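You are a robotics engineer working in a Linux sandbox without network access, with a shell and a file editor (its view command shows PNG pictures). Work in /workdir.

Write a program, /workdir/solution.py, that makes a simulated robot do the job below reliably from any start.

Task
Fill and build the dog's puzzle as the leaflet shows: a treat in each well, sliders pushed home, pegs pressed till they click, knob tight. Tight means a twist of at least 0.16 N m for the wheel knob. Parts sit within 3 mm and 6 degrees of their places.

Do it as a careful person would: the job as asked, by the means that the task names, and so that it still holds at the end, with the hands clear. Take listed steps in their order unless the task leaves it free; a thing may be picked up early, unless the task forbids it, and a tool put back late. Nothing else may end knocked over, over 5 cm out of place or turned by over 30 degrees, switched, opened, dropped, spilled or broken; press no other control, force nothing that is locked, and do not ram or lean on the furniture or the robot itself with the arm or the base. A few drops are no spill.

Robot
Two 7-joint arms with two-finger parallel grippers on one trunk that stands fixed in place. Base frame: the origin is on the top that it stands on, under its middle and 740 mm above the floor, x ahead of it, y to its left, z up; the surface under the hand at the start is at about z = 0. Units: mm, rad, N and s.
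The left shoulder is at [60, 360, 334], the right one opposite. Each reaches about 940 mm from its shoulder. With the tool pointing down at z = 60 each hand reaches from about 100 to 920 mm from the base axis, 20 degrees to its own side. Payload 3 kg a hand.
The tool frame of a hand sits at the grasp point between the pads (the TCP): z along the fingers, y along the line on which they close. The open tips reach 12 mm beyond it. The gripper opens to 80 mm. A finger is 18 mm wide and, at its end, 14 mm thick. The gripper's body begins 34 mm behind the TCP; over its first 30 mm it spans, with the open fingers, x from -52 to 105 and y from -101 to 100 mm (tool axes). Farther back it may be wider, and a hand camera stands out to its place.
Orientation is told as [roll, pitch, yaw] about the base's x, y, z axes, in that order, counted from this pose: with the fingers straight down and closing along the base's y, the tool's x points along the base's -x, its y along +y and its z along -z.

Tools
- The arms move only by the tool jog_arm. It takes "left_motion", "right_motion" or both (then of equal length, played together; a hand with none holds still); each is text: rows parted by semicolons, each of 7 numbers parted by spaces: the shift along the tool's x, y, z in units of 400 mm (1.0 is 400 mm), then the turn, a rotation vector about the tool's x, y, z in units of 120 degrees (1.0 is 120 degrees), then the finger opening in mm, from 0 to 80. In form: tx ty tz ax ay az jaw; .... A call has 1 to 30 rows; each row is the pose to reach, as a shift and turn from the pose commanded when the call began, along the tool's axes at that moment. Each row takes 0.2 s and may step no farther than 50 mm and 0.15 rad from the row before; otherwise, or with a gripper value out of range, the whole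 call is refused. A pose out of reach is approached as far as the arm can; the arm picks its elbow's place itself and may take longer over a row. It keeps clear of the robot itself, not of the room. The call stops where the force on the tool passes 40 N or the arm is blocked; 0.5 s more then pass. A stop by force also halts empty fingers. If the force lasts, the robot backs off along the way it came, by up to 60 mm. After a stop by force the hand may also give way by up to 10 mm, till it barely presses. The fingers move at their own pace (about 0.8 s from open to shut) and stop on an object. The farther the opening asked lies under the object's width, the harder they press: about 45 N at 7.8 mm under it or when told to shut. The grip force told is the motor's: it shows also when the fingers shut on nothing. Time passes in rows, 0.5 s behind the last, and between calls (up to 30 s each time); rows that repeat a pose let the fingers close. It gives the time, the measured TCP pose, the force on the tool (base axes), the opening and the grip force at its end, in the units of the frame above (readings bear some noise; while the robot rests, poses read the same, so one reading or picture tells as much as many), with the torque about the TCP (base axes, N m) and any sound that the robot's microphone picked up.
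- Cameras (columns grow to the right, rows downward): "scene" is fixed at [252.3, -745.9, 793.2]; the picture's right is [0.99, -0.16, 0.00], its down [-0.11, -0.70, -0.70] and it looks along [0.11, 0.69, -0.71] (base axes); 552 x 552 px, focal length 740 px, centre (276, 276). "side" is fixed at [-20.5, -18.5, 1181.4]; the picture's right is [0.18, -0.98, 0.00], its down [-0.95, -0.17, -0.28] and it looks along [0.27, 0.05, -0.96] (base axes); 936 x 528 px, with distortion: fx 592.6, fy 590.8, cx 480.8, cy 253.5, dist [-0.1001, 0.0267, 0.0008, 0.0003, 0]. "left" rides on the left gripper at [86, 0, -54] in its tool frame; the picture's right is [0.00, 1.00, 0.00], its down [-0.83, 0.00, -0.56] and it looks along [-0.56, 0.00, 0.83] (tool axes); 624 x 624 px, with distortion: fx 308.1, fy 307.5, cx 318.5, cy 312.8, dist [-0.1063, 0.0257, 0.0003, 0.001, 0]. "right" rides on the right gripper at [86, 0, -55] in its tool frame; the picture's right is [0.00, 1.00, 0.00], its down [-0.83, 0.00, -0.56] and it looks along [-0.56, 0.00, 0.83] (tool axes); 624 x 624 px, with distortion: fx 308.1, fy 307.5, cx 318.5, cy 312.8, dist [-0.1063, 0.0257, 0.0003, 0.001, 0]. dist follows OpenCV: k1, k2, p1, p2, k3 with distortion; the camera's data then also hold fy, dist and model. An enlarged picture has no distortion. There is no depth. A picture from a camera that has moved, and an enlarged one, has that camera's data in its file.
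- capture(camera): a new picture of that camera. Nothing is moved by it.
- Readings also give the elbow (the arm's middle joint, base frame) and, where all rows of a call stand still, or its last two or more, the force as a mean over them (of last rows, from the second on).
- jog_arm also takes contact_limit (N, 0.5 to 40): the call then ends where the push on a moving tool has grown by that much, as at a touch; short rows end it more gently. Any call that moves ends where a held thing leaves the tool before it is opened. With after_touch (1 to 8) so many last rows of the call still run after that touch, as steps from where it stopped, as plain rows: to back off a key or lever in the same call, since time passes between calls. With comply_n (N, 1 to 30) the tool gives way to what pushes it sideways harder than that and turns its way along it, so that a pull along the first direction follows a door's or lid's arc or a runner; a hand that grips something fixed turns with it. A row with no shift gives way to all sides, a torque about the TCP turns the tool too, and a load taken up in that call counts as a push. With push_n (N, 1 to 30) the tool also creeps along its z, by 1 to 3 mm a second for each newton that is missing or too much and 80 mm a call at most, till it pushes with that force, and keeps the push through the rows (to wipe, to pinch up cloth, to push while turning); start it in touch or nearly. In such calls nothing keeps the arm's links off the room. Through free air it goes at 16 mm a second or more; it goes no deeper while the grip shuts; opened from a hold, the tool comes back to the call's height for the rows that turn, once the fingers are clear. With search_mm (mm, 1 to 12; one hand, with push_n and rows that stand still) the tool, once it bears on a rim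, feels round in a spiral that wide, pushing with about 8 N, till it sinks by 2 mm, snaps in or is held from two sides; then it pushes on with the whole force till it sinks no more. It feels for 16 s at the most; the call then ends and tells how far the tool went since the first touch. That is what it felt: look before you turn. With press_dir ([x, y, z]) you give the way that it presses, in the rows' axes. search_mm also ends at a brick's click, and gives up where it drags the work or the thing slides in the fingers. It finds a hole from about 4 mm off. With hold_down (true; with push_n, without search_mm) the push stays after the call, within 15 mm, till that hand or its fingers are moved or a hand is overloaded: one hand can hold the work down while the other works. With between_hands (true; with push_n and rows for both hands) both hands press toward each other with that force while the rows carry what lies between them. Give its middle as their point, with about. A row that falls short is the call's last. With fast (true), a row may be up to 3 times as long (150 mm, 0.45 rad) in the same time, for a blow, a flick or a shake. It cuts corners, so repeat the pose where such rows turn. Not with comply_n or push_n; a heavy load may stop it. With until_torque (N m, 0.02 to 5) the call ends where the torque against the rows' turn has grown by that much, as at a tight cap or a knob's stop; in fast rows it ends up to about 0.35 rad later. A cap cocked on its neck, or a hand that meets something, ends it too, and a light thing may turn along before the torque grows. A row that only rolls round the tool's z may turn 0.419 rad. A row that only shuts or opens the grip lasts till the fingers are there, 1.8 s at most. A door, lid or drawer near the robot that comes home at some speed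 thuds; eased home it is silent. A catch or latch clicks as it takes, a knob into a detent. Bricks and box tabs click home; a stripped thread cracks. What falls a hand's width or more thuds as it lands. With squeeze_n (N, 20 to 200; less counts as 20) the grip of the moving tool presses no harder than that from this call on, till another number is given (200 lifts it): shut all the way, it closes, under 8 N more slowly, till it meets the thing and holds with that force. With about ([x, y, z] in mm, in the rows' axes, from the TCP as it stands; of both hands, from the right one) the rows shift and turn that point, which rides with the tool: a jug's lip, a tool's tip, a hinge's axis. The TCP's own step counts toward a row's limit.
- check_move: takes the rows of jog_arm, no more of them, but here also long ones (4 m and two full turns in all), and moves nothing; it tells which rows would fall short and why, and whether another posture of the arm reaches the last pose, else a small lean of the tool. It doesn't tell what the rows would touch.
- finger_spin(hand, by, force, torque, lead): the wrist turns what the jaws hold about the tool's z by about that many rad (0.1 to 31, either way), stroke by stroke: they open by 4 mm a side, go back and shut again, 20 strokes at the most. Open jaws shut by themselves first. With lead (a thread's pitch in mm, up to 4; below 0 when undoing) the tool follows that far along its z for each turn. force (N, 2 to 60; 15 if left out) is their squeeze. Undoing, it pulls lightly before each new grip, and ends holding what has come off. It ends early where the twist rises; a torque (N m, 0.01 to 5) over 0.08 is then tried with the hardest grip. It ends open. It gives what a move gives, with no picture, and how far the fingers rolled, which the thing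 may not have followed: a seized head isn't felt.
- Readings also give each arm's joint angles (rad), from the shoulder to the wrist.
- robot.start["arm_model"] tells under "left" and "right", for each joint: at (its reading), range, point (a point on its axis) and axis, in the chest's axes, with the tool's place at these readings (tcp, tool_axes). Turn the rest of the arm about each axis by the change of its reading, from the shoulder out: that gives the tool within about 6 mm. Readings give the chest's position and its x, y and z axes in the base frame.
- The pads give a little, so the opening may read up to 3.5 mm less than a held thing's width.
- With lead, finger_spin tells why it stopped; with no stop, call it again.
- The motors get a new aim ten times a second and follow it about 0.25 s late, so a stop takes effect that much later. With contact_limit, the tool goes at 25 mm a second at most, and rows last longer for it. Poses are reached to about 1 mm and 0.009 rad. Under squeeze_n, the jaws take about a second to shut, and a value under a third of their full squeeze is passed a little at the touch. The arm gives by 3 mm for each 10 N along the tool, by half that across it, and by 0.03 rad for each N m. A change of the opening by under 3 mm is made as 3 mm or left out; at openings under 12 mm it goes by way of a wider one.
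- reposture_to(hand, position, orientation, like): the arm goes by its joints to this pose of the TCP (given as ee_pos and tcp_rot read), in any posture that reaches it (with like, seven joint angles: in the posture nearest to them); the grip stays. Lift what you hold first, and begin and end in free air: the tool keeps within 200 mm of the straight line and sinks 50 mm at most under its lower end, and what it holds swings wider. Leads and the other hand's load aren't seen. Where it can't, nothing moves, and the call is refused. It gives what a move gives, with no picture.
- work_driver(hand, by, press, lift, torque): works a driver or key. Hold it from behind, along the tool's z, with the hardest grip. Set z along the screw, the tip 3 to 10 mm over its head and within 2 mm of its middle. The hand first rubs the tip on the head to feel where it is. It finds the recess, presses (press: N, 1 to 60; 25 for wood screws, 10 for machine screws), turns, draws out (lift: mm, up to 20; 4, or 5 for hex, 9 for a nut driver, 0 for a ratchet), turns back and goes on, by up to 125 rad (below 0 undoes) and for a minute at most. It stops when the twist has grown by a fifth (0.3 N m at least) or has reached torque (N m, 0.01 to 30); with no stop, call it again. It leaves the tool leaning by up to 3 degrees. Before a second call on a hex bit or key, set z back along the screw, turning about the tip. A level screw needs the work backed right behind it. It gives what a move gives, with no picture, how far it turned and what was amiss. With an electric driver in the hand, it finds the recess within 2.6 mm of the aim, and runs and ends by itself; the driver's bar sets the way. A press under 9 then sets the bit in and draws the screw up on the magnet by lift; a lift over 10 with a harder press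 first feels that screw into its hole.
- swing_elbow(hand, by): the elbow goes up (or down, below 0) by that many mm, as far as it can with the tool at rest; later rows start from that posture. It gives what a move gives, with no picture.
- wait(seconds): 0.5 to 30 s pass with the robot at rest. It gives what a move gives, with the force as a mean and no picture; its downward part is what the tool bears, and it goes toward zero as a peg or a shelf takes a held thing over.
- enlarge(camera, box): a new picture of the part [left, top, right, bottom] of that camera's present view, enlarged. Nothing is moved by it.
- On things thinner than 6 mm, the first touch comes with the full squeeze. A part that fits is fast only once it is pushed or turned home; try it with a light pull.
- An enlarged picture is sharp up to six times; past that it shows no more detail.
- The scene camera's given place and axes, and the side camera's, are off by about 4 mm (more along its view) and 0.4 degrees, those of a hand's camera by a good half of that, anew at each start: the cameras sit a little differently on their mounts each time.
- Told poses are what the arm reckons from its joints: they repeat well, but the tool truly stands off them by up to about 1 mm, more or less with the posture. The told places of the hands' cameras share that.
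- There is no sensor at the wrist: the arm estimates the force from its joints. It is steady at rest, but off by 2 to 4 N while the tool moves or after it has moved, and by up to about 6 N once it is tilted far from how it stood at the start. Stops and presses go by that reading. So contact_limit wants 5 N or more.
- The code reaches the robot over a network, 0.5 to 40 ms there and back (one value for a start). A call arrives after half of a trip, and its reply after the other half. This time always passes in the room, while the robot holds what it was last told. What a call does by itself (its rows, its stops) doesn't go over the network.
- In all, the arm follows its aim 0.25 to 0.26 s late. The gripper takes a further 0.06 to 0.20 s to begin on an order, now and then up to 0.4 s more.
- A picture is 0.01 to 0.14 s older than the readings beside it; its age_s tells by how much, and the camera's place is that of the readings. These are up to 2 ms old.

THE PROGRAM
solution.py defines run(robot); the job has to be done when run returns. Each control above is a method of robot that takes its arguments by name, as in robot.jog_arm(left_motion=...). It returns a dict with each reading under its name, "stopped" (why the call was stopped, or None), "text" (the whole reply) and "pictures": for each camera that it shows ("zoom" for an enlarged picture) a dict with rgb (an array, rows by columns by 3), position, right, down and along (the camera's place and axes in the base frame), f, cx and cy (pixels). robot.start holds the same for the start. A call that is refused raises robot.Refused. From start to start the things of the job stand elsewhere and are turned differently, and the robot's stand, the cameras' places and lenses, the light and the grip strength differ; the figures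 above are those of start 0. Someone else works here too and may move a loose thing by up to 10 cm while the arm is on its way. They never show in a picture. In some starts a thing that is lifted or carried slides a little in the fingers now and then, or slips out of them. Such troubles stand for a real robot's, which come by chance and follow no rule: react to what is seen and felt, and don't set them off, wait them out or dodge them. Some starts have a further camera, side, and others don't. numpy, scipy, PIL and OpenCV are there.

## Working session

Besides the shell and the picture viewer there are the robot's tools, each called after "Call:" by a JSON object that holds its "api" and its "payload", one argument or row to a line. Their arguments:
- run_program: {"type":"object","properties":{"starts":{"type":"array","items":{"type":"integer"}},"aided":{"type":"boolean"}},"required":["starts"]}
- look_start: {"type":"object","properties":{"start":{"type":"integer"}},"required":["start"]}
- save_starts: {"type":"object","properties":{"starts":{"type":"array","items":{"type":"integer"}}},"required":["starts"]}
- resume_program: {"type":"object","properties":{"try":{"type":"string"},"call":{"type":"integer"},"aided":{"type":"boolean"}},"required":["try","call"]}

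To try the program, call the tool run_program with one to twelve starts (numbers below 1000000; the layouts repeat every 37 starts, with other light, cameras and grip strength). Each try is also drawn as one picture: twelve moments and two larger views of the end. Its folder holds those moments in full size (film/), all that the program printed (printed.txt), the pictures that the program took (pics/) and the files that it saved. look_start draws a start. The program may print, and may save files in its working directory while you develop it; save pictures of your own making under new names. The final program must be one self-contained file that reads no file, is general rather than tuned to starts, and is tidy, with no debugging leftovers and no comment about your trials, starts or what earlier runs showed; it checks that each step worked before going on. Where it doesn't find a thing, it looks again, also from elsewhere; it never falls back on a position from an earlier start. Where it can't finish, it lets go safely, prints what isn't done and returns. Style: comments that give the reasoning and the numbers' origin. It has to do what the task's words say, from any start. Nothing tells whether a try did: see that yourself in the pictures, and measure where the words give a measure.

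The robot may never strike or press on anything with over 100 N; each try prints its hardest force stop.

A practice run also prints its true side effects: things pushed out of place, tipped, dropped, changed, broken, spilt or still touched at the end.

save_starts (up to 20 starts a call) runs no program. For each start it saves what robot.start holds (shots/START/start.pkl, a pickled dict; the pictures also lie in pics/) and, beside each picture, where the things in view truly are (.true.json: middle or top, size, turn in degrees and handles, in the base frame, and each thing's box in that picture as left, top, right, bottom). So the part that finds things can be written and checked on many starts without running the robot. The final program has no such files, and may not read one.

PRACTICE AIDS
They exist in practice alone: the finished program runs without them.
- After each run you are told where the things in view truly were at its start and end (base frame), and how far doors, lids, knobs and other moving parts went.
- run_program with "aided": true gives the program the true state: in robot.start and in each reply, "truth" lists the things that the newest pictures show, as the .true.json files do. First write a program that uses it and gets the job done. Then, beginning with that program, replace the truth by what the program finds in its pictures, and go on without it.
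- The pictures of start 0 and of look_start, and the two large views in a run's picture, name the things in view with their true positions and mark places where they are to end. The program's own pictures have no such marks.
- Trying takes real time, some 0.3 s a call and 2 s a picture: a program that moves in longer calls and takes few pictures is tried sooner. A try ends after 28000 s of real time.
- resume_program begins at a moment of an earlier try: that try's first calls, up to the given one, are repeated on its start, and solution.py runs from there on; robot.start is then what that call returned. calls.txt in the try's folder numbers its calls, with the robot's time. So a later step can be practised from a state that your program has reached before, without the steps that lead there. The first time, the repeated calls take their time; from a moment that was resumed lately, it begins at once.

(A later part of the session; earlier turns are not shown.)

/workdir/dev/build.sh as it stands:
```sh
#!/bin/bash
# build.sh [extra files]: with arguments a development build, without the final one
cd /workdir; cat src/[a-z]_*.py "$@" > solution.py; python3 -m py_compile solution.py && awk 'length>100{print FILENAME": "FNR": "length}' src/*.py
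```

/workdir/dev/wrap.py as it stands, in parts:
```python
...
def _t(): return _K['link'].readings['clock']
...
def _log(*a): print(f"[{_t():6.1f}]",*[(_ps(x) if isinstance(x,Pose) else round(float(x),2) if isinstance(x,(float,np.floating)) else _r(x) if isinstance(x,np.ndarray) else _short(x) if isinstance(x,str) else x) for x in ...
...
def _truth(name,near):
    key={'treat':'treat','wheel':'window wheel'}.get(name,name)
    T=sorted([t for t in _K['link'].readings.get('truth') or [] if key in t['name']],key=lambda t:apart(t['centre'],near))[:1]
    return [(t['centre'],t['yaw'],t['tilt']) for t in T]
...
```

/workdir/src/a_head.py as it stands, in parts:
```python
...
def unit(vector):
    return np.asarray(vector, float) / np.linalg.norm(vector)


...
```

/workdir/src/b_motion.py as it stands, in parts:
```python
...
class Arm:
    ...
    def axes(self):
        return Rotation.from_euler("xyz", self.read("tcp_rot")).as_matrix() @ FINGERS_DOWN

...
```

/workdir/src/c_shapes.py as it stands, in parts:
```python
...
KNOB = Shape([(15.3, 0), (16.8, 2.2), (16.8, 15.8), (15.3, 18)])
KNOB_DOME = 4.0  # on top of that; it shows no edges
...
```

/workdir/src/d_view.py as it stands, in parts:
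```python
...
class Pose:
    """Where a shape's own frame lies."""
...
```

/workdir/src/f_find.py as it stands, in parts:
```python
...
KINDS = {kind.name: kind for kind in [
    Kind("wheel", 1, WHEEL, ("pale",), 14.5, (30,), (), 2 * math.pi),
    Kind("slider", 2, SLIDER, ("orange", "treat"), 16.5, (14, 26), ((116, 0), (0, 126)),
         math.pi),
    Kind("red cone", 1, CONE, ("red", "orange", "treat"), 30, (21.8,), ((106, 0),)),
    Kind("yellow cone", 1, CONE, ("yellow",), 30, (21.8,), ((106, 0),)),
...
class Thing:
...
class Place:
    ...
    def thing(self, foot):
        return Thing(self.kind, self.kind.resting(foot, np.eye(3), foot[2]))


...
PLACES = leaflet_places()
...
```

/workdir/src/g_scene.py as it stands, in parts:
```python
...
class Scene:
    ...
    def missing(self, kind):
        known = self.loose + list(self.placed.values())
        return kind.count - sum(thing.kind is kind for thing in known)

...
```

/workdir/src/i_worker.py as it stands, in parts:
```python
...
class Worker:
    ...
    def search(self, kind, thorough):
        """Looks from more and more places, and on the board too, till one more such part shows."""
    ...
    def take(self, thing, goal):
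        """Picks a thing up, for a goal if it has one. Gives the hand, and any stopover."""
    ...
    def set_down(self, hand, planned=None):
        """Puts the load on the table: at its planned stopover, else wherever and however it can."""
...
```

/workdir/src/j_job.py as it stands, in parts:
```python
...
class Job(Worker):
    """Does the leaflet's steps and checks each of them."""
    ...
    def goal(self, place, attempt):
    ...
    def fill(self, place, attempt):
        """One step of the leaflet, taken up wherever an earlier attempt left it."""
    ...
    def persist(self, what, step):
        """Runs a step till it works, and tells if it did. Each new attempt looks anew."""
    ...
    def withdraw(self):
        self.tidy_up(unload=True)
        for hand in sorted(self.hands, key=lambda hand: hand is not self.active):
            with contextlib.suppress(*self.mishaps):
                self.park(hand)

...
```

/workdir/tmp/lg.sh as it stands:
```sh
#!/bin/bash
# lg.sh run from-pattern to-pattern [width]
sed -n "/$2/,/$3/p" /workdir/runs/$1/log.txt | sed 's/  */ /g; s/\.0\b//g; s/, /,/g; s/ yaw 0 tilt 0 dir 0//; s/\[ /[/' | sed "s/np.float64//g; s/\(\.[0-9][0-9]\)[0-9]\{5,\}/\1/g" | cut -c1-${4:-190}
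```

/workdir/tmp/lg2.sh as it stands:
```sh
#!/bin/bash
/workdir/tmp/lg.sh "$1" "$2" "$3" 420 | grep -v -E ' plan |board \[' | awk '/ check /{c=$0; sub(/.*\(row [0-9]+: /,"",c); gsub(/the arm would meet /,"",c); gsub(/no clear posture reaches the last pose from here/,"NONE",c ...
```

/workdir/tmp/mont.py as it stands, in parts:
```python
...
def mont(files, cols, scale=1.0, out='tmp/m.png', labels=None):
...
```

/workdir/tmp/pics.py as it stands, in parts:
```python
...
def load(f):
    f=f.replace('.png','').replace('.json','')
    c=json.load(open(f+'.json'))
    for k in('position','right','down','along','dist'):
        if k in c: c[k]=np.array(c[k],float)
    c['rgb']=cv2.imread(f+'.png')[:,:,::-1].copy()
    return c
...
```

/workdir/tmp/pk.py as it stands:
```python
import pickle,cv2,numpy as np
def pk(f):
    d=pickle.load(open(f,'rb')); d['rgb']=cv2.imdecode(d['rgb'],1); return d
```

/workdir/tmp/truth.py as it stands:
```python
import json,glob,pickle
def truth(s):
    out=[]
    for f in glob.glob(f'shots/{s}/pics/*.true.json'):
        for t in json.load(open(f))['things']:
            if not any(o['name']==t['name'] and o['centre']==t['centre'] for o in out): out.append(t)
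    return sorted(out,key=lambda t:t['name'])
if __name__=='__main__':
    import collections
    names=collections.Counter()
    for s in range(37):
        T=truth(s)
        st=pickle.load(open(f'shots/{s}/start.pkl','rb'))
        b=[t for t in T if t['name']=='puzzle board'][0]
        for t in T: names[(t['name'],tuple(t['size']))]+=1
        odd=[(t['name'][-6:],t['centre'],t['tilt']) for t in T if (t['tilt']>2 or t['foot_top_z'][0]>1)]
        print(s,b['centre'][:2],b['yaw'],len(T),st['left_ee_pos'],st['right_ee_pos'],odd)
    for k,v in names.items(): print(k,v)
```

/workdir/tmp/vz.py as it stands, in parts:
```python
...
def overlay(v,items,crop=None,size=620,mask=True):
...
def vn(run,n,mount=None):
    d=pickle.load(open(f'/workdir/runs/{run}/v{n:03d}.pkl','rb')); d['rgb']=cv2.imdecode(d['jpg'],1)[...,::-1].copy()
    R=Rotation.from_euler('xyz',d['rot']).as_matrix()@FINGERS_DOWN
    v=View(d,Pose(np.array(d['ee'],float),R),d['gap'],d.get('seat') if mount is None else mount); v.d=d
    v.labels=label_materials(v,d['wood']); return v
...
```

```bash
cd /workdir; cat src/f_find.py; ls dev
```

```text
# ---------------------------------------------------------------------------------------------
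# The parts, their places, and finding a part in a picture
# ---------------------------------------------------------------------------------------------

@dataclass(eq=False)
class Kind:
    """A sort of loose part."""
    name: str
    count: int
    shape: Shape
    materials: tuple  # its own, then those that it may pass for where it shines or is shaded
    grip: float  # the height above its foot at which the pads are to bear
    widths: tuple  # there, along its own x, and along y too if it is not round
    tilts: tuple = ()  # the turns (degrees, about its own x and y) at which it can also lie
    period: float = 0.0  # the turn about its axis after which it looks the same; 0 for any

    @property
    def lying(self):
        """The tilt at which it lies on its side, if it is round and can."""
        tilts = [x for x, _ in self.tilts if 90 <= x < 180 and not self.period]
        return math.radians(tilts[0]) if tilts else None

    def rests(self):
        """The axes of all the ways it may lie, in steps that the edge fit can bridge."""
        upright = np.arange(0, self.period - 0.01, math.radians(15)) if self.period else [0]
        found = [turn_z(yaw) for yaw in upright]
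        for tilt in self.tilts:
            yaws = np.arange(0, 6.2, math.radians(15)) if tilt[0] < 180 else [0]
            found += [turn_z(yaw) @ turn(np.radians([*tilt, 0])) for yaw in yaws]
        return found

    def resting(self, place, axes, floor):
        """The pose over this place with the lowest point on the floor."""
        depth = -(self.shape.hull @ axes[2]).min()
        return Pose(np.array([place[0], place[1], floor + depth]), axes)


# A treat may also lean on an edge. A fallen cone or slider lies on its rim and its head, which
# gives the odd angles.
KINDS = {kind.name: kind for kind in [
    Kind("wheel", 1, WHEEL, ("pale",), 14.5, (30,), (), 2 * math.pi),
    Kind("slider", 2, SLIDER, ("orange", "treat"), 16.5, (14, 26), ((116, 0), (0, 126)),
         math.pi),
    Kind("red cone", 1, CONE, ("red", "orange", "treat"), 30, (21.8,), ((106, 0),)),
    Kind("yellow cone", 1, CONE, ("yellow",), 30, (21.8,), ((106, 0),)),
    Kind("blue cone", 1, CONE, ("blue",), 30, (21.8,), ((106, 0),)),
    Kind("knob", 1, KNOB, ("purple",), 11, (33.6,), ((90, 0), (180, 0))),
    Kind("treat", 8, TREAT, ("treat", "orange", "red"), 11, (22,), ((35, 0), (90, 0), (180, 0))),
    Kind("peg", 2, PEG, ("pale",), 23, (18,), ((90, 0), (180, 0))),
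    Kind("collar", 1, COLLAR, ("black",), 8.5, (24,), ((90, 0),)),
]}


@dataclass(eq=False)
class Thing:
    kind: Kind
    pose: Pose

    def carried_by(self, frame):
        return Thing(self.kind, self.pose.carried_by(frame))

    def bodies(self):
        """Its convex pieces."""
        return [self.pose.to_base(piece) for piece in self.kind.shape.slices]

    @property
    def foot(self):
        return self.pose.to_base(self.kind.shape.hull)[:, 2].min()

    @property
    def top(self):
        return self.pose.to_base(self.kind.shape.hull)[:, 2].max()

    def outline(self, view):
        mask = np.zeros_like(view.free)
        for body in self.bodies():
            view.cover(mask, body)
        if self.kind.shape.window is not None:
            view.cover(mask, self.pose.to_base(self.kind.shape.window), 0)
        return mask & view.free


@dataclass
class Place:
    """Where a part belongs: its foot in the board's frame."""
    name: str
    kind: Kind
    home: tuple
    entry: tuple  # where the hand lets it go, to be screwed, pushed or pressed home from there
    rim: float  # the height at which it may first touch something on its way down

    def thing(self, foot):
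        return Thing(self.kind, self.kind.resting(foot, np.eye(3), foot[2]))


def leaflet_places():
    """In the leaflet's order. The wheel's window lies over the far well, along the board's y."""
    def place(name, kind, home, rim, entry=None):
        return Place(name, KINDS[kind], home, entry or home, rim)

    lips, sides = 41.0, list(zip(("first", "second"), CHANNELS))
    stack = BOARD_TOP + np.cumsum([0, WHEEL.height, COLLAR.height])
    return [
        *(place(f"treat {number}", "treat", (*well, WELL_FLOOR), lips)
          for number, well in enumerate(WELLS, 1)),
        place("wheel", "wheel", (*POST, stack[0]), POST_TOP),
        place("collar", "collar", (*POST, stack[1]), POST_TOP),
        place("knob", "knob", (*POST, stack[2]), POST_TOP, (*POST, 70.5)),  # the thread's start
        # A slider drops in where the channel has no lips, short of the peg's hole.
        *(place(f"{side} slider", "slider", (x, SLIDER_HOME, BOARD_TOP), lips, (x, -45, BOARD_TOP))
          for side, x in sides),
        # A peg's 12 mm shank goes in freely but for the last 5.6 mm.
        *(place(f"{side} peg", "peg", (x, PEG_HOLE, BOARD_TOP - 12), lips,
                (x, PEG_HOLE, BOARD_TOP - 6)) for side, x in sides),
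        *(place(f"{colour} cone", f"{colour} cone", (*well, BOARD_TOP - 7), BOARD_TOP)
          for colour, well in CONE_WELLS.items()),
    ]


PLACES = leaflet_places()


def centroid(mask):
    moments = cv2.moments(mask, True)
    return np.array([moments["m10"], moments["m01"]]) / max(moments["m00"], 1)


def patch_near(view, kind, guess):
    """The pixels of a kind's colours round the guess, following their middle a little way."""
    scale, centre = view.scale(guess), view.project(guess)
    size = np.ones((max(1, round(scale)),) * 2, np.uint8)
    mask = cv2.morphologyEx(made_of(view.labels, *kind.materials), cv2.MORPH_OPEN, size)
    reach = np.linalg.norm(kind.shape.hull, axis=1).max() + 2
    for slack in (6, 3, 1):
        disc = np.zeros_like(mask)
        cv2.circle(disc, [int(value) for value in centre], int((reach + slack) * scale), 1, -1)
        patch = mask & disc
        centre = centroid(patch) if patch.any() else centre
    return patch


def overlap(outline, patch):
    return cv2.countNonZero(outline & patch) / max(cv2.countNonZero(outline | patch), 1)


def fit_window(view, pose, covers=()):
    """The wheel's turn shows in so few edge points that it is fitted apart from its place."""
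    return fit([view], WHEEL, pose, swings(0.1 * UP), (8,), covers)


def refine(view, thing, floors):
    """Fits a thing's edges and sets it on the nearest of the floors. Gives the edge score."""
    kind, pose = thing.kind, thing.pose
    sight = unit(pose.middle - view.camera.middle)
    across = unit(np.cross(UP, pose.axes[:, 2]) + 1e-6 * X_AXIS)
    flat = abs(pose.axes[2, 2]) > 0.999
    turns = swings(0.2 * UP) if kind.shape is SLIDER or not flat else []
    if kind.name == "treat":
        turns = swings(0.25 * across, 0.25 * np.cross(pose.axes[:, 2], across))
    level_shifts = shifts(2 * X_AXIS, 2 * Y_AXIS)
    thing.pose, _ = fit([view], kind.shape, pose, level_shifts + shifts(5 * sight) + turns,
                        (4.0, 2.0))
    if kind.name == "treat" and abs(thing.pose.axes[2, 2]) > math.cos(0.2):
        thing.pose.axes, turns = pose.axes if flat else np.eye(3), []
    # Only its size tells how far off it is, to 1 % or so: only from close by does that
    # outweigh the likeliest floor.
    doubt = 0.025 * np.linalg.norm(pose.middle - view.camera.middle)
    floor = min(floors, key=lambda height: abs(height - thing.foot) + doubt * (height != floors[0]))
    thing.pose.middle = thing.pose.middle + sight * (floor - thing.foot) / sight[2]
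    thing.pose, score = fit([view], kind.shape, thing.pose, level_shifts + turns, ())
    if kind.shape is WHEEL:
        thing.pose, score = fit_window(view, thing.pose)
    return score


def right_way_up(view, thing, known):
    """Tells a thing's ends apart by a dark middle: a treat's spot on top, the knob's hole below.

    Seen edge-on, it keeps the direction known from an earlier look.
    """
    pose, shape = thing.pose, thing.kind.shape
    facing = unit(view.camera.middle - pose.middle) @ pose.axes[:, 2]
    rings = pose.to_base([circle(0, 0, math.copysign(shape.height / 2, facing), radius)[0]
                          for radius in (2.5, 7)])
    agrees = not known or known.axes[:, 2] @ pose.axes[:, 2] > 0
    if abs(facing) > (0.25 if known else 0.1) and view.shows(rings) > 0.8:
        middle, rim = np.median(view.sample(view.tones, view.project(rings))[..., 0], axis=1)
        # The spot is darker by 0.6 to 0.9, the hole by over 1.
        sees_top = rim - middle > 0.3 if shape is TREAT else rim - middle < 0.5
        agrees = sees_top == (facing > 0)
    return pose if agrees else Pose(pose.middle, pose.axes * [1, -1, -1])


def locate(view, kind, guess, floors, least, known=None):
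    """The thing of this kind near the guess in an enlarged view, or None.

    Each way it may lie is laid over the patch of its colour, and those that match best have
    their edges fitted, after the pose known from an earlier look and the upright one. The
    product of edge score and overlap has to reach the least that is asked.
    """
    patch = patch_near(view, kind, guess)
    if not patch.any():
        return None
    centre, trials = centroid(patch), []
    for axes in ([known.axes] if known else []) + kind.rests():
        thing = Thing(kind, kind.resting(guess, axes, floors[0]))
        for _ in range(2):
            seen, wanted = view.on_level([centroid(thing.outline(view)), centre],
                                         thing.pose.middle[2])
            thing.pose.middle = thing.pose.middle + np.clip(wanted - seen, -25, 25)
        trials.append((overlap(thing.outline(view), patch), thing))
    first = bool(known) + (not kind.period)
    trials[first:] = sorted(trials[first:], key=lambda trial: -trial[0])
    trials = trials[:17 if kind.name == "treat" else 8]  # a treat looks alike all round
    if known:  # unshifted, too, since a sheen on the wood can lead the patch astray
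        trials.insert(1, (0, Thing(kind, replace(known))))
    best, best_score = None, 0.0
    for _, thing in trials:
        score = refine(view, thing, floors) * overlap(thing.outline(view), patch)
        if score > best_score + 0.01:
            best, best_score = thing, score
        if best_score > 0.72:
            break
    if best_score <= least:
        return None
    if kind.shape in (TREAT, KNOB):
        best.pose = right_way_up(view, best, known)
    if kind.shape is KNOB and best.pose.tilt > 3:
        refine(view, best, [floor + KNOB_DOME for floor in floors])
    return best


build.sh
m_flip.py
m_flip2.py
m_survey.py
t_cramp.py
t_peg.py
t_probe.py
t_roll.py
wrap.py
x1.py
x2.py
x3.py
x4.py
xlib.py
xsurvey.py
xutil.py
```

```bash
cd /workdir; cat > dev/t_knob.py <<'EOF'

def MAIN(robot):
    global right_way_up, KNOB_DOME
    job=Job(robot); job.persist("look",job.get_bearings); S=job.scene
    P={p.name:p for p in PLACES}
    real=right_way_up
    def inv(view,thing,known):
        if thing.kind.shape is not KNOB: return real(view,thing,known)
        f=lambda p:p and Pose(p.middle,p.axes*[1,-1,-1])
        return f(real(view,Thing(thing.kind,f(thing.pose)),f(known)))
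    right_way_up=inv; KNOB_DOME=0
    k=next(t for t in S.loose if t.kind.shape is KNOB); k.pose=Pose(k.pose.middle,k.pose.axes*[1,-1,-1])
    def step(a):
        _log('==== flip',a)
        if S.missing(KINDS['knob']) and not job.active.load: job.search(KINDS['knob'],True)
        for _ in range(4):
            k=next(t for t in S.loose if t.kind.shape is KNOB)
            if k.pose.tilt<0.3: return
            job.set_down(*job.take(k,job.goal(P['knob'],0)))
    print('flip',job.persist('flip',step),_t(),_truth('knob',(0,0)))
    right_way_up=real; KNOB_DOME=4.0
    S.loose=[t for t in S.loose if t.kind.shape is not KNOB]
    for n in ('wheel','collar','knob'):
        print(n,job.persist(n,lambda a:job.fill(P[n],a)),_t())
    job.withdraw()
EOF
dev/build.sh dev/wrap.py dev/t_knob.py
```

```text
(no output)
```

Call:
{"api": "run_program", "payload": {
  "starts": [6,16,18,19],
  "aided": true
}}

```text
start 6: the program ran to its end; ended at 1514 s after 995 calls; force stops 0; side effects: none; picture: runs/032_start6/film.png
truly, at the start (base frame, mm): puzzle board middle [388.0, 70.0, 37.0], turned -90.0 degrees; round dog treat middle [326.0, 361.0, 16.0], turned 22.0 degrees; round dog treat middle [219.0, 375.0, 8.0], turned 18.0 degrees; round dog treat middle [540.0, 472.0, 8.0], turned 0.0 degrees; round dog treat middle [456.0, 305.0, 8.0], turned -104.0 degrees; round dog treat middle [198.0, 186.0, 8.0], turned -55.0 degrees; round dog treat middle [530.0, 528.0, 8.0], turned 10.0 degrees; round dog treat middle [558.0, 24.0, 8.0], turned -110.0 degrees; round dog treat middle [210.0, 116.0, 8.0], turned -8.0 degrees; window wheel middle [634.0, 409.0, 11.0], turned -168.0 degrees; wheel collar middle [535.0, 75.0, 5.0], turned -146.0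 degrees; puzzle slider middle [203.0, -25.0, 14.0], turned -21.0 degrees; puzzle slider middle [278.0, -180.0, 14.0], turned 93.0 degrees; red cone middle [383.0, -344.0, 21.0], turned -120.0 degrees; yellow cone middle [79.0, -205.0, 21.0], turned 22.0 degrees; blue cone middle [572.0, -44.0, 21.0], turned 106.0 degrees
truly, at the end (base frame, mm): puzzle board middle [388.0, 70.0, 37.0], turned -90.0 degrees; round dog treat middle [326.0, 361.0, 16.0], turned 22.0 degrees; round dog treat middle [219.0, 375.0, 8.0], turned 18.0 degrees; round dog treat middle [540.0, 472.0, 8.0], turned 0.0 degrees; round dog treat middle [456.0, 305.0, 8.0], turned -104.0 degrees; round dog treat middle [198.0, 186.0, 8.0], turned -55.0 degrees; round dog treat middle [530.0, 528.0, 8.0], turned 10.0 degrees; round dog treat middle [558.0, 24.0, 8.0], turned -110.0 degrees; round dog treat middle [210.0, 116.0, 8.0], turned -8.0 degrees; window wheel middle [428.0, 69.0, 42.0], turned -89.0 degrees; wheel collar middle [427.0, 69.0, 58.0], turned -159.0 degrees; puzzle slider middle [203.0, -25.0, 14.0], turned -21.0 degrees; puzzle slider middle [278.0, -180.0, 14.0], turned 93.0 degrees; red cone middle [383.0, -344.0, 21.0], turned -120.0 degrees; yellow cone middle [79.0, -205.0, 21.0], turned 22.0 degrees; blue cone middle [572.0, -44.0, 21.0], turned 106.0 degrees
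flip True 66.5 []
wheel True 97.8
collar True 112.0
knob: the fingers met something on their way down to the knob
knob: the knob can't be turned the right way
knob: the knob can't be turned the right way
knob: the knob can't be turned the right way
knob: the knob can't be turned the right way
knob: the knob can't be turned the right way
knob: the knob can't be turned the right way
knob: the knob can't be turned the right way
knob: the knob can't be turned the right way
knob: the knob can't be turned the right way
knob: the knob can't be turned the right way
knob: the knob can't be turned the right way
knob False 1510.0
 t 1514.1

start 16: the program ran to its end; ended at 1678 s after 1052 calls; force stops 0; side effects: none; picture: runs/032_start16/film.png
truly, at the start (base frame, mm): puzzle board middle [317.0, -154.0, 37.0], turned -3.0 degrees; round dog treat middle [193.0, 197.0, 8.0], turned 39.0 degrees; round dog treat middle [455.0, 208.0, 8.0], turned 30.0 degrees; round dog treat middle [486.0, 118.0, 8.0], turned -138.0 degrees; round dog treat middle [129.0, 164.0, 8.0], turned 143.0 degrees; round dog treat middle [388.0, 52.0, 11.0], turned -172.0 degrees; round dog treat middle [362.0, 10.0, 8.0], turned 131.0 degrees; round dog treat middle [434.0, 257.0, 8.0], turned 99.0 degrees; round dog treat middle [593.0, -45.0, 8.0], turned -84.0 degrees; window wheel middle [596.0, 178.0, 11.0], turned 49.0 degrees; wheel collar middle [419.0, 108.0, 5.0], turned 108.0 degrees; puzzle slider middle [251.0, -321.0, 14.0], turned 165.0 degrees; puzzle slider middle [568.0, -298.0, 14.0], turned -49.0 degrees; red cone middle [343.0, -514.0, 21.0], turned 150.0 degrees; yellow cone middle [424.0, -526.0, 21.0], turned 49.0 degrees; blue cone middle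 [396.0, -427.0, 21.0], turned -60.0 degrees
truly, at the end (base frame, mm): puzzle board middle [317.0, -154.0, 37.0], turned -3.0 degrees; round dog treat middle [193.0, 197.0, 8.0], turned 39.0 degrees; round dog treat middle [455.0, 208.0, 8.0], turned 30.0 degrees; round dog treat middle [486.0, 118.0, 8.0], turned -138.0 degrees; round dog treat middle [129.0, 164.0, 8.0], turned 143.0 degrees; round dog treat middle [388.0, 52.0, 11.0], turned -172.0 degrees; round dog treat middle [362.0, 10.0, 8.0], turned 131.0 degrees; round dog treat middle [434.0, 257.0, 8.0], turned 99.0 degrees; round dog treat middle [593.0, -45.0, 8.0], turned -84.0 degrees; window wheel middle [318.0, -115.0, 42.0], turned -3.0 degrees; wheel collar middle [319.0, -114.0, 58.0], turned 93.0 degrees; puzzle slider middle [251.0, -321.0, 14.0], turned 165.0 degrees; puzzle slider middle [568.0, -298.0, 14.0], turned -49.0 degrees; red cone middle [343.0, -514.0, 21.0], turned 150.0 degrees; yellow cone middle [424.0, -526.0, 21.0], turned 49.0 degrees; blue cone middle [396.0, -427.0, 21.0], turned -60.0 degrees
flip: the knob is no longer where it was seen
flip True 95.0 []
wheel True 111.4
collar True 126.4
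knob: the knob can't be turned the right way
knob: the knob can't be turned the right way
knob: the knob can't be turned the right way
knob: the knob can't be turned the right way
knob: the knob can't be turned the right way
knob: the knob can't be turned the right way
knob: the knob can't be turned the right way
knob: the knob can't be turned the right way
knob: the knob can't be turned the right way
knob: the knob can't be turned the right way
knob: the knob can't be turned the right way
knob: the knob can't be turned the right way
knob False 1675.7
 t 1678.3

start 18: the program ran to its end; ended at 1683 s after 1105 calls; force stops 0; side effects: none; picture: runs/032_start18/film.png
truly, at the start (base frame, mm): puzzle board middle [393.0, -33.0, 37.0], turned -92.0 degrees; round dog treat middle [212.0, 404.0, 8.0], turned -137.0 degrees; round dog treat middle [590.0, 452.0, 8.0], turned -28.0 degrees; round dog treat middle [372.0, 367.0, 16.0], turned -36.0 degrees; round dog treat middle [530.0, 458.0, 8.0], turned -172.0 degrees; round dog treat middle [184.0, 111.0, 8.0], turned -61.0 degrees; round dog treat middle [622.0, 326.0, 8.0], turned 152.0 degrees; round dog treat middle [425.0, 347.0, 8.0], turned -164.0 degrees; round dog treat middle [235.0, 185.0, 8.0], turned 121.0 degrees; window wheel middle [535.0, 228.0, 11.0], turned -78.0 degrees; wheel collar middle [546.0, 132.0, 5.0], turned 9.0 degrees; puzzle slider middle [234.0, -34.0, 14.0], turned 139.0 degrees; puzzle slider middle [559.0, -170.0, 14.0], turned 161.0 degrees; red cone middle [138.0, -162.0, 21.0], turned -99.0 degrees; yellow cone middle [294.0, -513.0, 21.0], turned 84.0 degrees; blue cone middle [424.0, -420.0, 21.0], turned 87.0 degrees
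truly, at the end (base frame, mm): puzzle board middle [393.0, -33.0, 37.0], turned -92.0 degrees; round dog treat middle [212.0, 404.0, 8.0], turned -137.0 degrees; round dog treat middle [590.0, 452.0, 8.0], turned -28.0 degrees; round dog treat middle [372.0, 367.0, 16.0], turned -36.0 degrees; round dog treat middle [530.0, 458.0, 8.0], turned -172.0 degrees; round dog treat middle [184.0, 111.0, 8.0], turned -61.0 degrees; round dog treat middle [622.0, 326.0, 8.0], turned 152.0 degrees; round dog treat middle [425.0, 347.0, 8.0], turned -164.0 degrees; round dog treat middle [235.0, 185.0, 8.0], turned 121.0 degrees; window wheel middle [433.0, -34.0, 42.0], turned -92.0 degrees; wheel collar middle [432.0, -34.0, 58.0], turned -8.0 degrees; puzzle slider middle [234.0, -34.0, 14.0], turned 139.0 degrees; puzzle slider middle [559.0, -170.0, 14.0], turned 161.0 degrees; red cone middle [138.0, -162.0, 21.0], turned -99.0 degrees; yellow cone middle [294.0, -513.0, 21.0], turned 84.0 degrees; blue cone middle [424.0, -420.0, 21.0], turned 87.0 degrees
flip True 179.0 []
wheel True 194.2
collar True 211.6
knob: the knob can't be turned the right way
knob: the knob can't be turned the right way
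knob: the knob can't be turned the right way
knob: the knob can't be turned the right way
knob: the knob can't be turned the right way
knob: the knob can't be turned the right way
knob: the knob can't be turned the right way
knob: the knob can't be turned the right way
knob: the knob can't be turned the right way
knob: the knob can't be turned the right way
knob: the knob can't be turned the right way
knob: the knob can't be turned the right way
knob False 1681.4
 t 1683.2

start 19: the program ran to its end; ended at 1811 s after 1087 calls; force stops 0; side effects: none; picture: runs/032_start19/film.png
truly, at the start (base frame, mm): puzzle board middle [381.0, 264.0, 37.0], turned -86.0 degrees; round dog treat middle [454.0, 685.0, 8.0], turned 26.0 degrees; round dog treat middle [124.0, 604.0, 8.0], turned -56.0 degrees; round dog treat middle [458.0, 607.0, 8.0], turned 60.0 degrees; round dog treat middle [97.0, 661.0, 8.0], turned 37.0 degrees; round dog treat middle [100.0, 476.0, 8.0], turned -97.0 degrees; round dog treat middle [563.0, 340.0, 8.0], turned 168.0 degrees; round dog treat middle [427.0, 502.0, 8.0], turned 90.0 degrees; round dog treat middle [516.0, 455.0, 8.0], turned 163.0 degrees; window wheel middle [555.0, 547.0, 11.0], turned -89.0 degrees; wheel collar middle [494.0, 756.0, 5.0], turned 140.0 degrees; puzzle slider middle [247.0, 6.0, 14.0], turned -174.0 degrees; puzzle slider middle [455.0, -102.0, 14.0], turned -34.0 degrees; red cone middle [550.0, -27.0, 21.0], turned -179.0 degrees; yellow cone middle [556.0, 179.0, 21.0], turned -23.0 degrees; wheel knob middle [311.0, 739.0, 10.0], turned 59.0 degrees
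truly, at the end (base frame, mm): puzzle board middle [381.0, 264.0, 37.0], turned -86.0 degrees; round dog treat middle [454.0, 685.0, 8.0], turned 26.0 degrees; round dog treat middle [124.0, 604.0, 8.0], turned -56.0 degrees; round dog treat middle [458.0, 607.0, 8.0], turned 60.0 degrees; round dog treat middle [97.0, 661.0, 8.0], turned 37.0 degrees; round dog treat middle [563.0, 340.0, 8.0], turned 168.0 degrees; round dog treat middle [427.0, 502.0, 8.0], turned 90.0 degrees; round dog treat middle [516.0, 455.0, 8.0], turned 163.0 degrees; window wheel middle [422.0, 267.0, 42.0], turned -86.0 degrees; wheel collar middle [421.0, 267.0, 58.0], turned 79.0 degrees; puzzle slider middle [247.0, 6.0, 14.0], turned -174.0 degrees; puzzle slider middle [455.0, -102.0, 14.0], turned -34.0 degrees; red cone middle [550.0, -27.0, 21.0], turned -179.0 degrees; yellow cone middle [556.0, 179.0, 21.0], turned -23.0 degrees; blue cone middle [217.0, 137.0, 21.0], turned 20.0 degrees; wheel knob middle [330.0, -91.0, 16.0], turned -28.0 degrees
flip True 170.4 [([330.0, -88.0, 16.0], -28.0, 89)]
wheel True 187.3
collar True 202.3
knob: the knob can't be turned the right way
knob: the knob can't be turned the right way
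knob: the knob can't be turned the right way
knob: the knob can't be turned the right way
knob: the knob can't be turned the right way
knob: the knob can't be turned the right way
knob: the knob can't be turned the right way
knob: the knob can't be turned the right way
knob: the knob can't be turned the right way
knob: the knob can't be turned the right way
knob: the knob can't be turned the right way
knob: the knob can't be turned the right way
knob False 1807.3
 t 1810.8
```

```bash
cd /workdir; tmp/lg2.sh 032_start19 '==== flip' 'flip True' | grep -v -E "lower|call " | cut -c1-190 | head -45; grep -E " plan " runs/032_start19/log.txt | head -14 | cut -c1-200
```

```text
[33.8] ==== flip 0
[41.4] approach left [309,739.7,19.8] yaw -45 lean -28 hover 79.82 cost 0.86 ok
[41.4] locate v29 knob [311,737.7,9] -> [310.1,739.9,9] yaw 0 tilt 180 dir 0 0.81 0.95 [] 0.2s
[52.2] grip knob gap 32.2 load [2.6,0,10.6] 
[52.2] set_down
[57.4] approach left [322.8,-94.2,22.1] yaw -135 lean 54 hover 82.13 cost 1.35 ok
[57.4] load v31 [2.6,0.1,10.6] change [0,0.1,0] [-0,0,0] score [0.62,0.65,0.65] base [331.1,-87.1,77.6] yaw -52.6 tilt 98 dir 45 []
[62.7] locate v33 knob [330.2,-86.4,17.5] -> [323.8,-82.6,16.8] yaw 146.1 tilt 90 dir 56 0.6 0.91 [] 0.3s
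[77.9] approach left [323.8,-82.6,15] yaw -94 lean -0 hover 75 cost 0.17 ok
[77.9] locate v35 knob [323.8,-82.6,16.8] -> [324.6,-82.2,16.8] yaw 144.3 tilt 90 dir -126 0.67 0.89 [([324,-83,16],-34,89)] 0.3s
[96.4] grip knob gap 34.9 load [0.1,-0,-2] RESCUE
[96.4] set_down
[98.6] approach left [330,-87.1,15.3] yaw -90 lean -0 hover 75.3 cost 4.71 ok
[98.6] load v37 [0.1,-0.5,-1.9] change [0.1,-0.5,0.1] [0,-0,0] score [0.75,0.76,0.72] base [329.6,-87.2,77.3] yaw 149.6 tilt 90 dir -120 [([329,-89,77
[102.8] locate v39 knob [329.2,-87,9] -> [329.7,-87.8,16.8] yaw 149.7 tilt 90 dir 60 0.68 0.94 [([329,-88,16],-29,89)] 0.2s
[111.6] approach left [329.7,-87.8,15] yaw -90 lean -0 hover 75 cost 0.03 ok
[111.6] locate v41 knob [329.7,-87.8,16.8] -> [329.6,-87.5,16.8] yaw -30.6 tilt 90 dir 59 0.66 0.94 [([329,-88,16],-29,89)] 0.3s
[127.9] grip knob gap 34.8 load [0.4,-0,-1.8] RESCUE
[127.9] set_down
[128.8] approach left [330,-87.4,15.5] yaw -90 lean -0 hover 75.5 cost 4.71 ok
[128.8] load v43 [0.8,-0.8,-1.2] change [0.4,-0.8,0.6] [0,-0,0] score [0.71,0.74,0.73] base [329.5,-87.2,76.9] yaw -30 tilt 90 dir 60 [([329,-88,77],-
[133.1] locate v45 knob [330.6,-87.3,9] -> [331.5,-86.9,16.8] yaw 150.7 tilt 90 dir 61 0.69 0.94 [([331,-87,16],-28,89)] 0.3s
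[146.3] approach left [331.5,-86.9,15] yaw -89 lean -0 hover 75 cost 0.03 ok
[146.3] locate v47 knob [331.5,-86.9,16.8] -> [331.3,-86.7,16.8] yaw 150.5 tilt 90 dir 60 0.67 0.94 [([331,-87,16],-28,89)] 0.3s
[165.1] grip knob gap 34.9 load [-0.1,0,-2.1] RESCUE
[165.1] set_down
[166.1] approach left [330,-86.9,15.2] yaw -90 lean -0 hover 75.2 cost 4.71 ok
[166.1] load v49 [0.3,-0.6,-1.5] change [0.4,-0.6,0.6] [0,-0,0] score [0.76,0.76,0.76] base [328.7,-87.2,77] yaw 149.9 tilt 90 dir 60 [([329,-88,77],-
[170.4] locate v51 knob [330.6,-87.1,9] -> [331.2,-86.7,16.8] yaw -29.3 tilt 90 dir -119 0.66 0.94 [([330,-88,16],-28,89)] 0.3s
flip True 170.4 [([330,-88,16],-28,89)]
[  33.8]   plan knob [311.0, 737.7, 9.0] yaw 0.0 tilt 180 dir -180 -> (np.float64(2.32), 'left', ([330.0, -87.0, 0.5], 1.5707963267948966, 0.7853981633974482)) 5.3s
[  41.4]   plan knob [310.1, 739.9, 9.0] yaw 0.0 tilt 180 dir 0 -> (np.float64(1.95), 'left', ([330.0, -87.0, 0.5], 1.5707963267948966, 0.7853981633974482)) 5.6s
[  62.7]   plan knob [323.8, -82.6, 16.8] yaw 146.1 tilt 90 dir 56 -> None 12.4s
[  77.9]   plan knob [324.6, -82.2, 16.8] yaw 144.3 tilt 90 dir -126 -> None 11.8s
[ 102.8]   plan knob [329.7, -87.8, 16.8] yaw 149.7 tilt 90 dir 60 -> None 6.8s
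[ 111.6]   plan knob [329.6, -87.5, 16.8] yaw -30.6 tilt 90 dir 59 -> None 9.6s
[ 133.1]   plan knob [331.5, -86.9, 16.8] yaw 150.7 tilt 90 dir 61 -> None 10.8s
[ 146.3]   plan knob [331.3, -86.7, 16.8] yaw 150.5 tilt 90 dir 60 -> None 12.0s
[ 170.4]   plan wheel [554.5, 546.3, 11.0] yaw -89.6 tilt 0 dir 0 -> (np.float64(0.71), 'left', None) 0.6s
[ 174.6]   plan wheel [554.6, 547.2, 10.9] yaw -89.2 tilt 0 dir 0 -> (np.float64(0.56), 'left', None) 0.4s
[ 187.3]   plan collar [493.4, 756.5, 4.5] yaw 0.0 tilt 0 dir 0 -> (np.float64(1.06), 'left', None) 0.2s
[ 190.2]   plan collar [494.1, 758.7, 4.5] yaw 0.0 tilt 0 dir 0 -> (np.float64(0.93), 'left', None) 0.2s
[ 206.3]   plan knob [331.2, -85.8, 16.8] yaw 152.8 tilt 90 dir -117 -> None 12.0s
[ 221.8]   plan knob [331.3, -87.2, 16.8] yaw 149.2 tilt 90 dir -121 -> None 10.7s
```

```bash
cd /workdir/tmp; sed -n 12,52p vz.py; cat mont.py; sed -n 1,69p ../src/e_colour.py
```

```text
    def ld(f):
        c=json.load(open(f[:-4]+'.json')); c['rgb']=cv2.imread(f)[:,:,::-1].copy(); return c
    c=ld(f); w=ld(wide) if wide else c
    A=np.array([w[k] for k in('right','down','along')]).T
    C=np.array([[0,1,0],[-0.8272,0,-0.562],[-0.562,0,0.8272]]).T
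    R=Rotation.from_matrix(A@C.T).as_matrix()
    return View(c,Pose(np.array(w['position'])-R@[86,0,-54.5],R),gap,mount)
def overlay(v,items,crop=None,size=620,mask=True):
    im=v.rgb[:,:,::-1].copy()
    if mask:
        cs,_=cv2.findContours(v.free,cv2.RETR_LIST,cv2.CHAIN_APPROX_NONE); cv2.drawContours(im,cs,-1,(255,128,0),1)
    x0=y0=0; w=im.shape[0]
    if crop:
        uv=np.vstack([v.project(p.to_base(s.hull)) for s,p in items]); c=(uv.max(0)+uv.min(0))/2; w=int(max((uv.max(0)-uv.min(0)).max()*crop,20)); x0,y0=(c-w/2).astype(int)
    k=size/w
    im=cv2.warpAffine(im,np.array([[k,0,-k*x0],[0,k,-k*y0]]),(size,size),flags=cv2.INTER_CUBIC)
    for s,p in items:
        own,t=s.edges(p.to_own(v.camera.middle)); o=np.ones(len(own)); uv=(v.project(p.to_base(own))-[x0,y0])*k
        for (a,b),oo in zip(uv,o):
            if abs(a)<5000 and abs(b)<5000: cv2.circle(im,(int(a*16),int(b*16)),14,(0,255,0) if oo else (255,255,0),-1,cv2.LINE_AA,4)
    return im
X,Y,Z=np.eye(3)
SETS=[('010',7),('010',11),('010',17),('010',19),('011',2),('011',9),('011',20),('011',24)]
def vstart(s,cam):
    st=pickle.load(open(f'/workdir/shots/{s}/start.pkl','rb'))
    R=Rotation.from_euler('xyz',st[cam+'_tcp_rot']).as_matrix()@FINGERS_DOWN
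    return View(st['pictures'][cam],Pose(np.array(st[cam+'_ee_pos'],float),R),80)
def allviews(starts=True):
    mounts=pickle.load(open('/workdir/tmp/mounts.pkl','rb'))
    for run,s in SETS:
        for H in 'LR':
            for n in('s%s0','s%s1','c%s0','c%s1','c%s2'): yield s,n%H,vpk(f'/workdir/runs/{run}_start{s}/{n%H}.pkl',mounts[s,H])
    if starts:
        for s in list(range(37))+[37,74,111]:
            for cam in('left','right'): yield s,cam,vstart(s,cam)
PAL=np.array([(0,0,0),(90,130,170),(0,255,0),(0,60,110),(0,128,255),(0,0,255),(0,255,255),(255,0,0),(255,0,255),(160,160,0),(60,60,60),(255,255,255)],np.uint8)
def vn(run,n,mount=None):
    d=pickle.load(open(f'/workdir/runs/{run}/v{n:03d}.pkl','rb')); d['rgb']=cv2.imdecode(d['jpg'],1)[...,::-1].copy()
    R=Rotation.from_euler('xyz',d['rot']).as_matrix()@FINGERS_DOWN
    v=View(d,Pose(np.array(d['ee'],float),R),d['gap'],d.get('seat') if mount is None else mount); v.d=d
    v.labels=label_materials(v,d['wood']); return v
import cv2, numpy as np, sys, glob, os
def mont(files, cols, scale=1.0, out='tmp/m.png', labels=None):
    ims=[]
    for i,f in enumerate(files):
        im=cv2.imread(f) if isinstance(f,str) else f
        if im is None: continue
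        im=cv2.resize(im,None,fx=scale,fy=scale,interpolation=cv2.INTER_AREA if scale<1 else cv2.INTER_CUBIC)
        lab=labels[i] if labels else (f[-30:] if isinstance(f,str) else '')
        cv2.putText(im,str(lab),(3,14),0,0.45,(0,255,255),1)
        ims.append(im)
    h=max(i.shape[0] for i in ims); w=max(i.shape[1] for i in ims)
    rows=(len(ims)+cols-1)//cols
    M=np.zeros((rows*h,cols*w,3),np.uint8)
    for k,im in enumerate(ims):
        M[(k//cols)*h:(k//cols)*h+im.shape[0],(k%cols)*w:(k%cols)*w+im.shape[1]]=im
    cv2.imwrite(out,M)
if __name__=='__main__':
    mont(sys.argv[4:],int(sys.argv[2]),float(sys.argv[3]),sys.argv[1])
# ---------------------------------------------------------------------------------------------
# Colours
# ---------------------------------------------------------------------------------------------

# Each material from light to shade: log brightness, red less green, blue less green, all
# counted from the table's wood, which takes out a camera's exposure and colour cast.
MATERIALS = {
    "wood": [(0.35, -0.11, 0.08), (-0.2, 0.04, -0.04), (-1.4, 0.14, -0.03)],
    "treat": [(0.0, 0.17, -0.03), (-0.9, 0.38, -0.16), (-1.5, 0.55, 0.12)],
    "rack": [(-0.45, 0.15, 0.08), (-1.4, 0.27, 0.05)],
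    "orange": [(0.15, 0.2, -0.2), (-0.6, 0.55, -0.6), (-1.5, 0.9, -0.3)],
    "red": [(-0.3, 0.7, 0.3), (-1.5, 1.35, 0.2)],
    "yellow": [(0.4, -0.16, -0.5), (-0.3, 0.02, -1.05), (-1.1, 0.2, -0.9)],
    "blue": [(-0.2, -0.5, 0.85), (-0.9, -0.7, 1.0), (-1.5, -0.45, 0.8)],
    "purple": [(-0.1, 0.05, 0.85), (-0.6, 0.28, 1.2), (-1.3, 0.4, 1.1)],
    "teal": [(0.1, -0.6, 0.38), (-0.4, -1.2, 0.38), (-1.4, -1.1, 0.38), (-2.0, -0.6, 0.38)],
    "black": [(-0.9, -0.18, 0.35), (-2.4, -0.22, 0.37)],
    "pale": [(0.75, -0.26, 0.39), (-0.4, -0.18, 0.32), (0.4, -0.2, 0.26), (-0.2, -0.13, 0.17)],
}
SHADED_TREAT = ("treat", "rack", "orange")  # what a treat passes for down in a well
TONE_STEP = np.array([0.1, 0.02, 0.03])  # about the scatter of one material's tones
TONE_LOW, TONE_HIGH = np.array([-3.0, -1.5, -1.4]), np.array([1.0, 1.6, 1.5])


def material_table():
    """The nearest material (from 1 up) for each cell of tones."""
    seeds = np.zeros(((TONE_HIGH - TONE_LOW) / TONE_STEP + 1).astype(int), np.uint8)
    for number, path in enumerate(MATERIALS.values(), 1):
        for a, b in zip(path, path[1:]):
            cells = np.rint((np.linspace(a, b, 50) - TONE_LOW) / TONE_STEP).astype(int)
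            seeds[tuple(cells.T)] = number
    nearest = ndimage.distance_transform_edt(seeds == 0, return_distances=False,
                                             return_indices=True)
    return seeds[tuple(nearest)]


MATERIAL_TABLE = material_table()


def wood_tone(view):
    """The median tone of the table top."""
    pixels = np.mgrid[0:view.free.shape[1]:6, 0:view.free.shape[0]:6].reshape(2, -1).T
    tones = view.tones[pixels[:, 1], pixels[:, 0]] / [1, 2, 1]
    x, y, _ = view.on_level(pixels, 0).T
    wood = ((0 < x) & (x < 750) & (abs(y) < 600) & (view.free[pixels[:, 1], pixels[:, 0]] > 0)
            & (abs(tones[:, 1] - 0.28) < 0.18) & (tones[:, 2] < -0.25))  # as any camera shows it
    if wood.mean() < 0.1:
        raise Trouble("too little of the table is seen")
    return np.median(tones[wood], axis=0)


def label_materials(view, wood):
    """Each pixel's material; 0 where the hand is in the way."""
    tones = np.clip(view.tones / [1, 2, 1] - wood, TONE_LOW, TONE_HIGH - TONE_STEP)
    cells = np.rint((tones - TONE_LOW) / TONE_STEP).astype(np.int16)
    return MATERIAL_TABLE[cells[..., 0], cells[..., 1], cells[..., 2]] * view.free


def made_of(labels, *names):
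    numbers = [list(MATERIALS).index(name) + 1 for name in names]
    return np.isin(labels, numbers).astype(np.uint8)


def share(view, points, *names):
    """The share of these points at which a view shows one of the materials."""
    matches = made_of(view.labels, *names).astype(np.float32)
    return view.sample(matches, view.project(points)).mean(-1)
```

```bash
cd /workdir/tmp; cat > k20.py <<'EOF'
from vz import *
ims=[];labs=[]
for s in (19,6,16,18):
    run=f'032_start{s}'; loc=pickle.load(open(f'/workdir/runs/{run}/loc.pkl','rb'))
    L=[l for l in loc if l[1]=='knob' and l[5] is not None]
    for l in L[1:9]:
        v=vn(run,l[0]); p=Pose(*l[5]); f=unit(v.camera.middle-p.middle)@p.axes[:,2]
        im=overlay(v,[(KNOB,p)],1.5,200,False); ims.append(im); labs.append(f'{s} v{l[0]} f{f:.2f} t{math.degrees(p.tilt):.0f}')
mont(ims,8,1.0,'m.png',labs)
EOF
python k20.py
```

```text
(no output)
```

View /workdir/tmp/m.png

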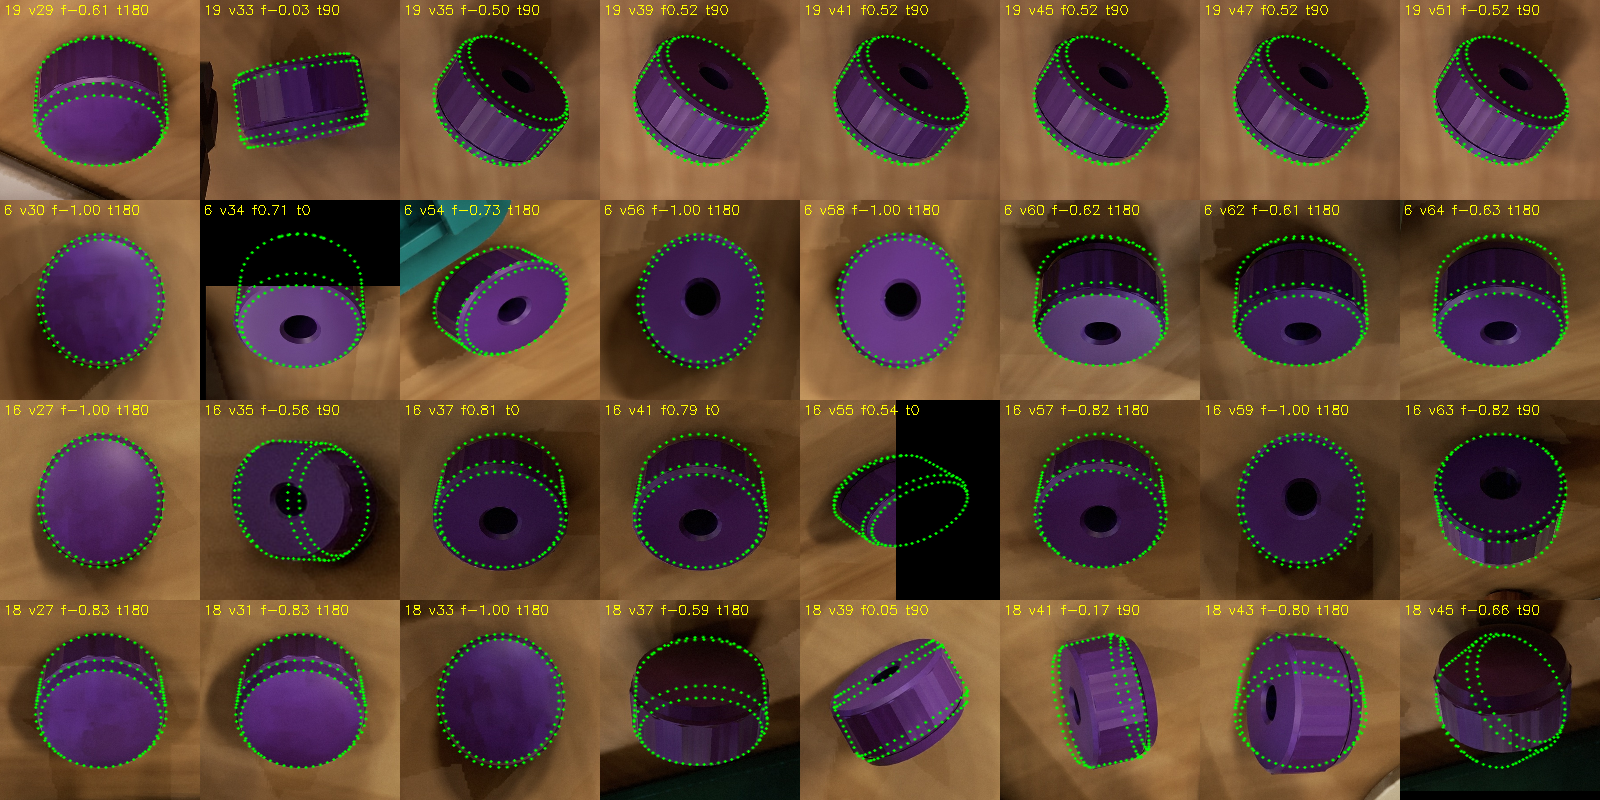

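```bash
cd /workdir; grep -c "slipped out" runs/02[4-8]_*/log.txt | grep -v ":0"; grep -h "slipped out" runs/02[4-8]_*/log.txt | sort | uniq -c; grep -n "KNOB" src/*.py | grep -v "KNOB_PITCH\|KNOB_TORQUE\|KNOB_RUN\|KNOB_SPIN" | cut -c1-150; sed -n '/^def fit(/,/^def fit_board/p' src/d_view.py
```

```text
runs/028_start6/log.txt:1
      1 wheel: the wheel slipped out of the fingers
src/c_shapes.py:126:KNOB = Shape([(15.3, 0), (16.8, 2.2), (16.8, 15.8), (15.3, 18)])
src/c_shapes.py:127:KNOB_DOME = 4.0  # on top of that; it shows no edges
src/f_find.py:47:    Kind("knob", 1, KNOB, ("purple",), 11, (33.6,), ((90, 0), (180, 0))),
src/f_find.py:226:    if kind.shape in (TREAT, KNOB):
src/f_find.py:228:    if kind.shape is KNOB and best.pose.tilt > 3:
src/f_find.py:229:        refine(view, best, [floor + KNOB_DOME for floor in floors])
src/j_job.py:35:        elif shape is KNOB:  # the wrist has to turn it about its own axis
src/j_job.py:63:        if shape is KNOB and np.linalg.norm(hand.load.pose.middle[:2]) > 2.5:
src/j_job.py:69:        if shape is KNOB or (short > 1.5 and shape is not TREAT
src/j_job.py:76:        if shape is KNOB:  # half a turn makes the thread take before the fingers let go
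src/j_job.py:247:        grip = self.home_in(choose, self.see_board, jaw=2 * KNOB.radius + APPROACH)
src/j_job.py:252:        grip.hand.width = 2 * KNOB.radius + 2
def fit(views, shape, pose, twists, reaches=(5.0, 2.0), covers=(), above=-20.0):
    """Moves the pose along the twists (each one likely step) till its edges meet the pictures'.

    Edges behind the covers (convex bodies) or sunk below a height are left out. Gives the pose
    and a score from 0 to 1: the share of edge points that lie on an edge.
    """
    twists, random = np.array(twists, float), np.random.default_rng(0)
    for reach in (*reaches, None, None):
        probes = [Probes(view, shape, pose, reach or 1.5, covers, above) for view in views]
        rates = np.vstack([p.rates(pose.middle, twists) for p in probes if len(p.points)]
                          or [np.zeros((0, len(twists)))])
        if len(rates) < 20:
            return pose, 0.0
        if reach:
            spread = np.linalg.inv(rates.T @ rates / len(rates) / 6 ** 2 + np.eye(len(twists)))
            change = vote(np.vstack([p.strength for p in probes]), rates, spread, random)
        else:
            peaks = [p.nearest_peaks(max(1.2, 0.35 * p.view.scale(pose.middle))) for p in probes]
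            offsets, weights = (np.concatenate(part) for part in zip(*peaks))
            weighted = rates.T * weights
            change = np.linalg.solve(weighted @ rates + 4 * np.eye(len(twists)), weighted @ offsets)
        pose = pose.moved(change @ twists)
    return pose, float(weights.mean())


X_AXIS, Y_AXIS = np.eye(3)[:2]
LEVEL_FREEDOM = shifts(3 * X_AXIS, 3 * Y_AXIS) + swings(0.02 * UP)


def fit_board(views, board, covers=()):
```

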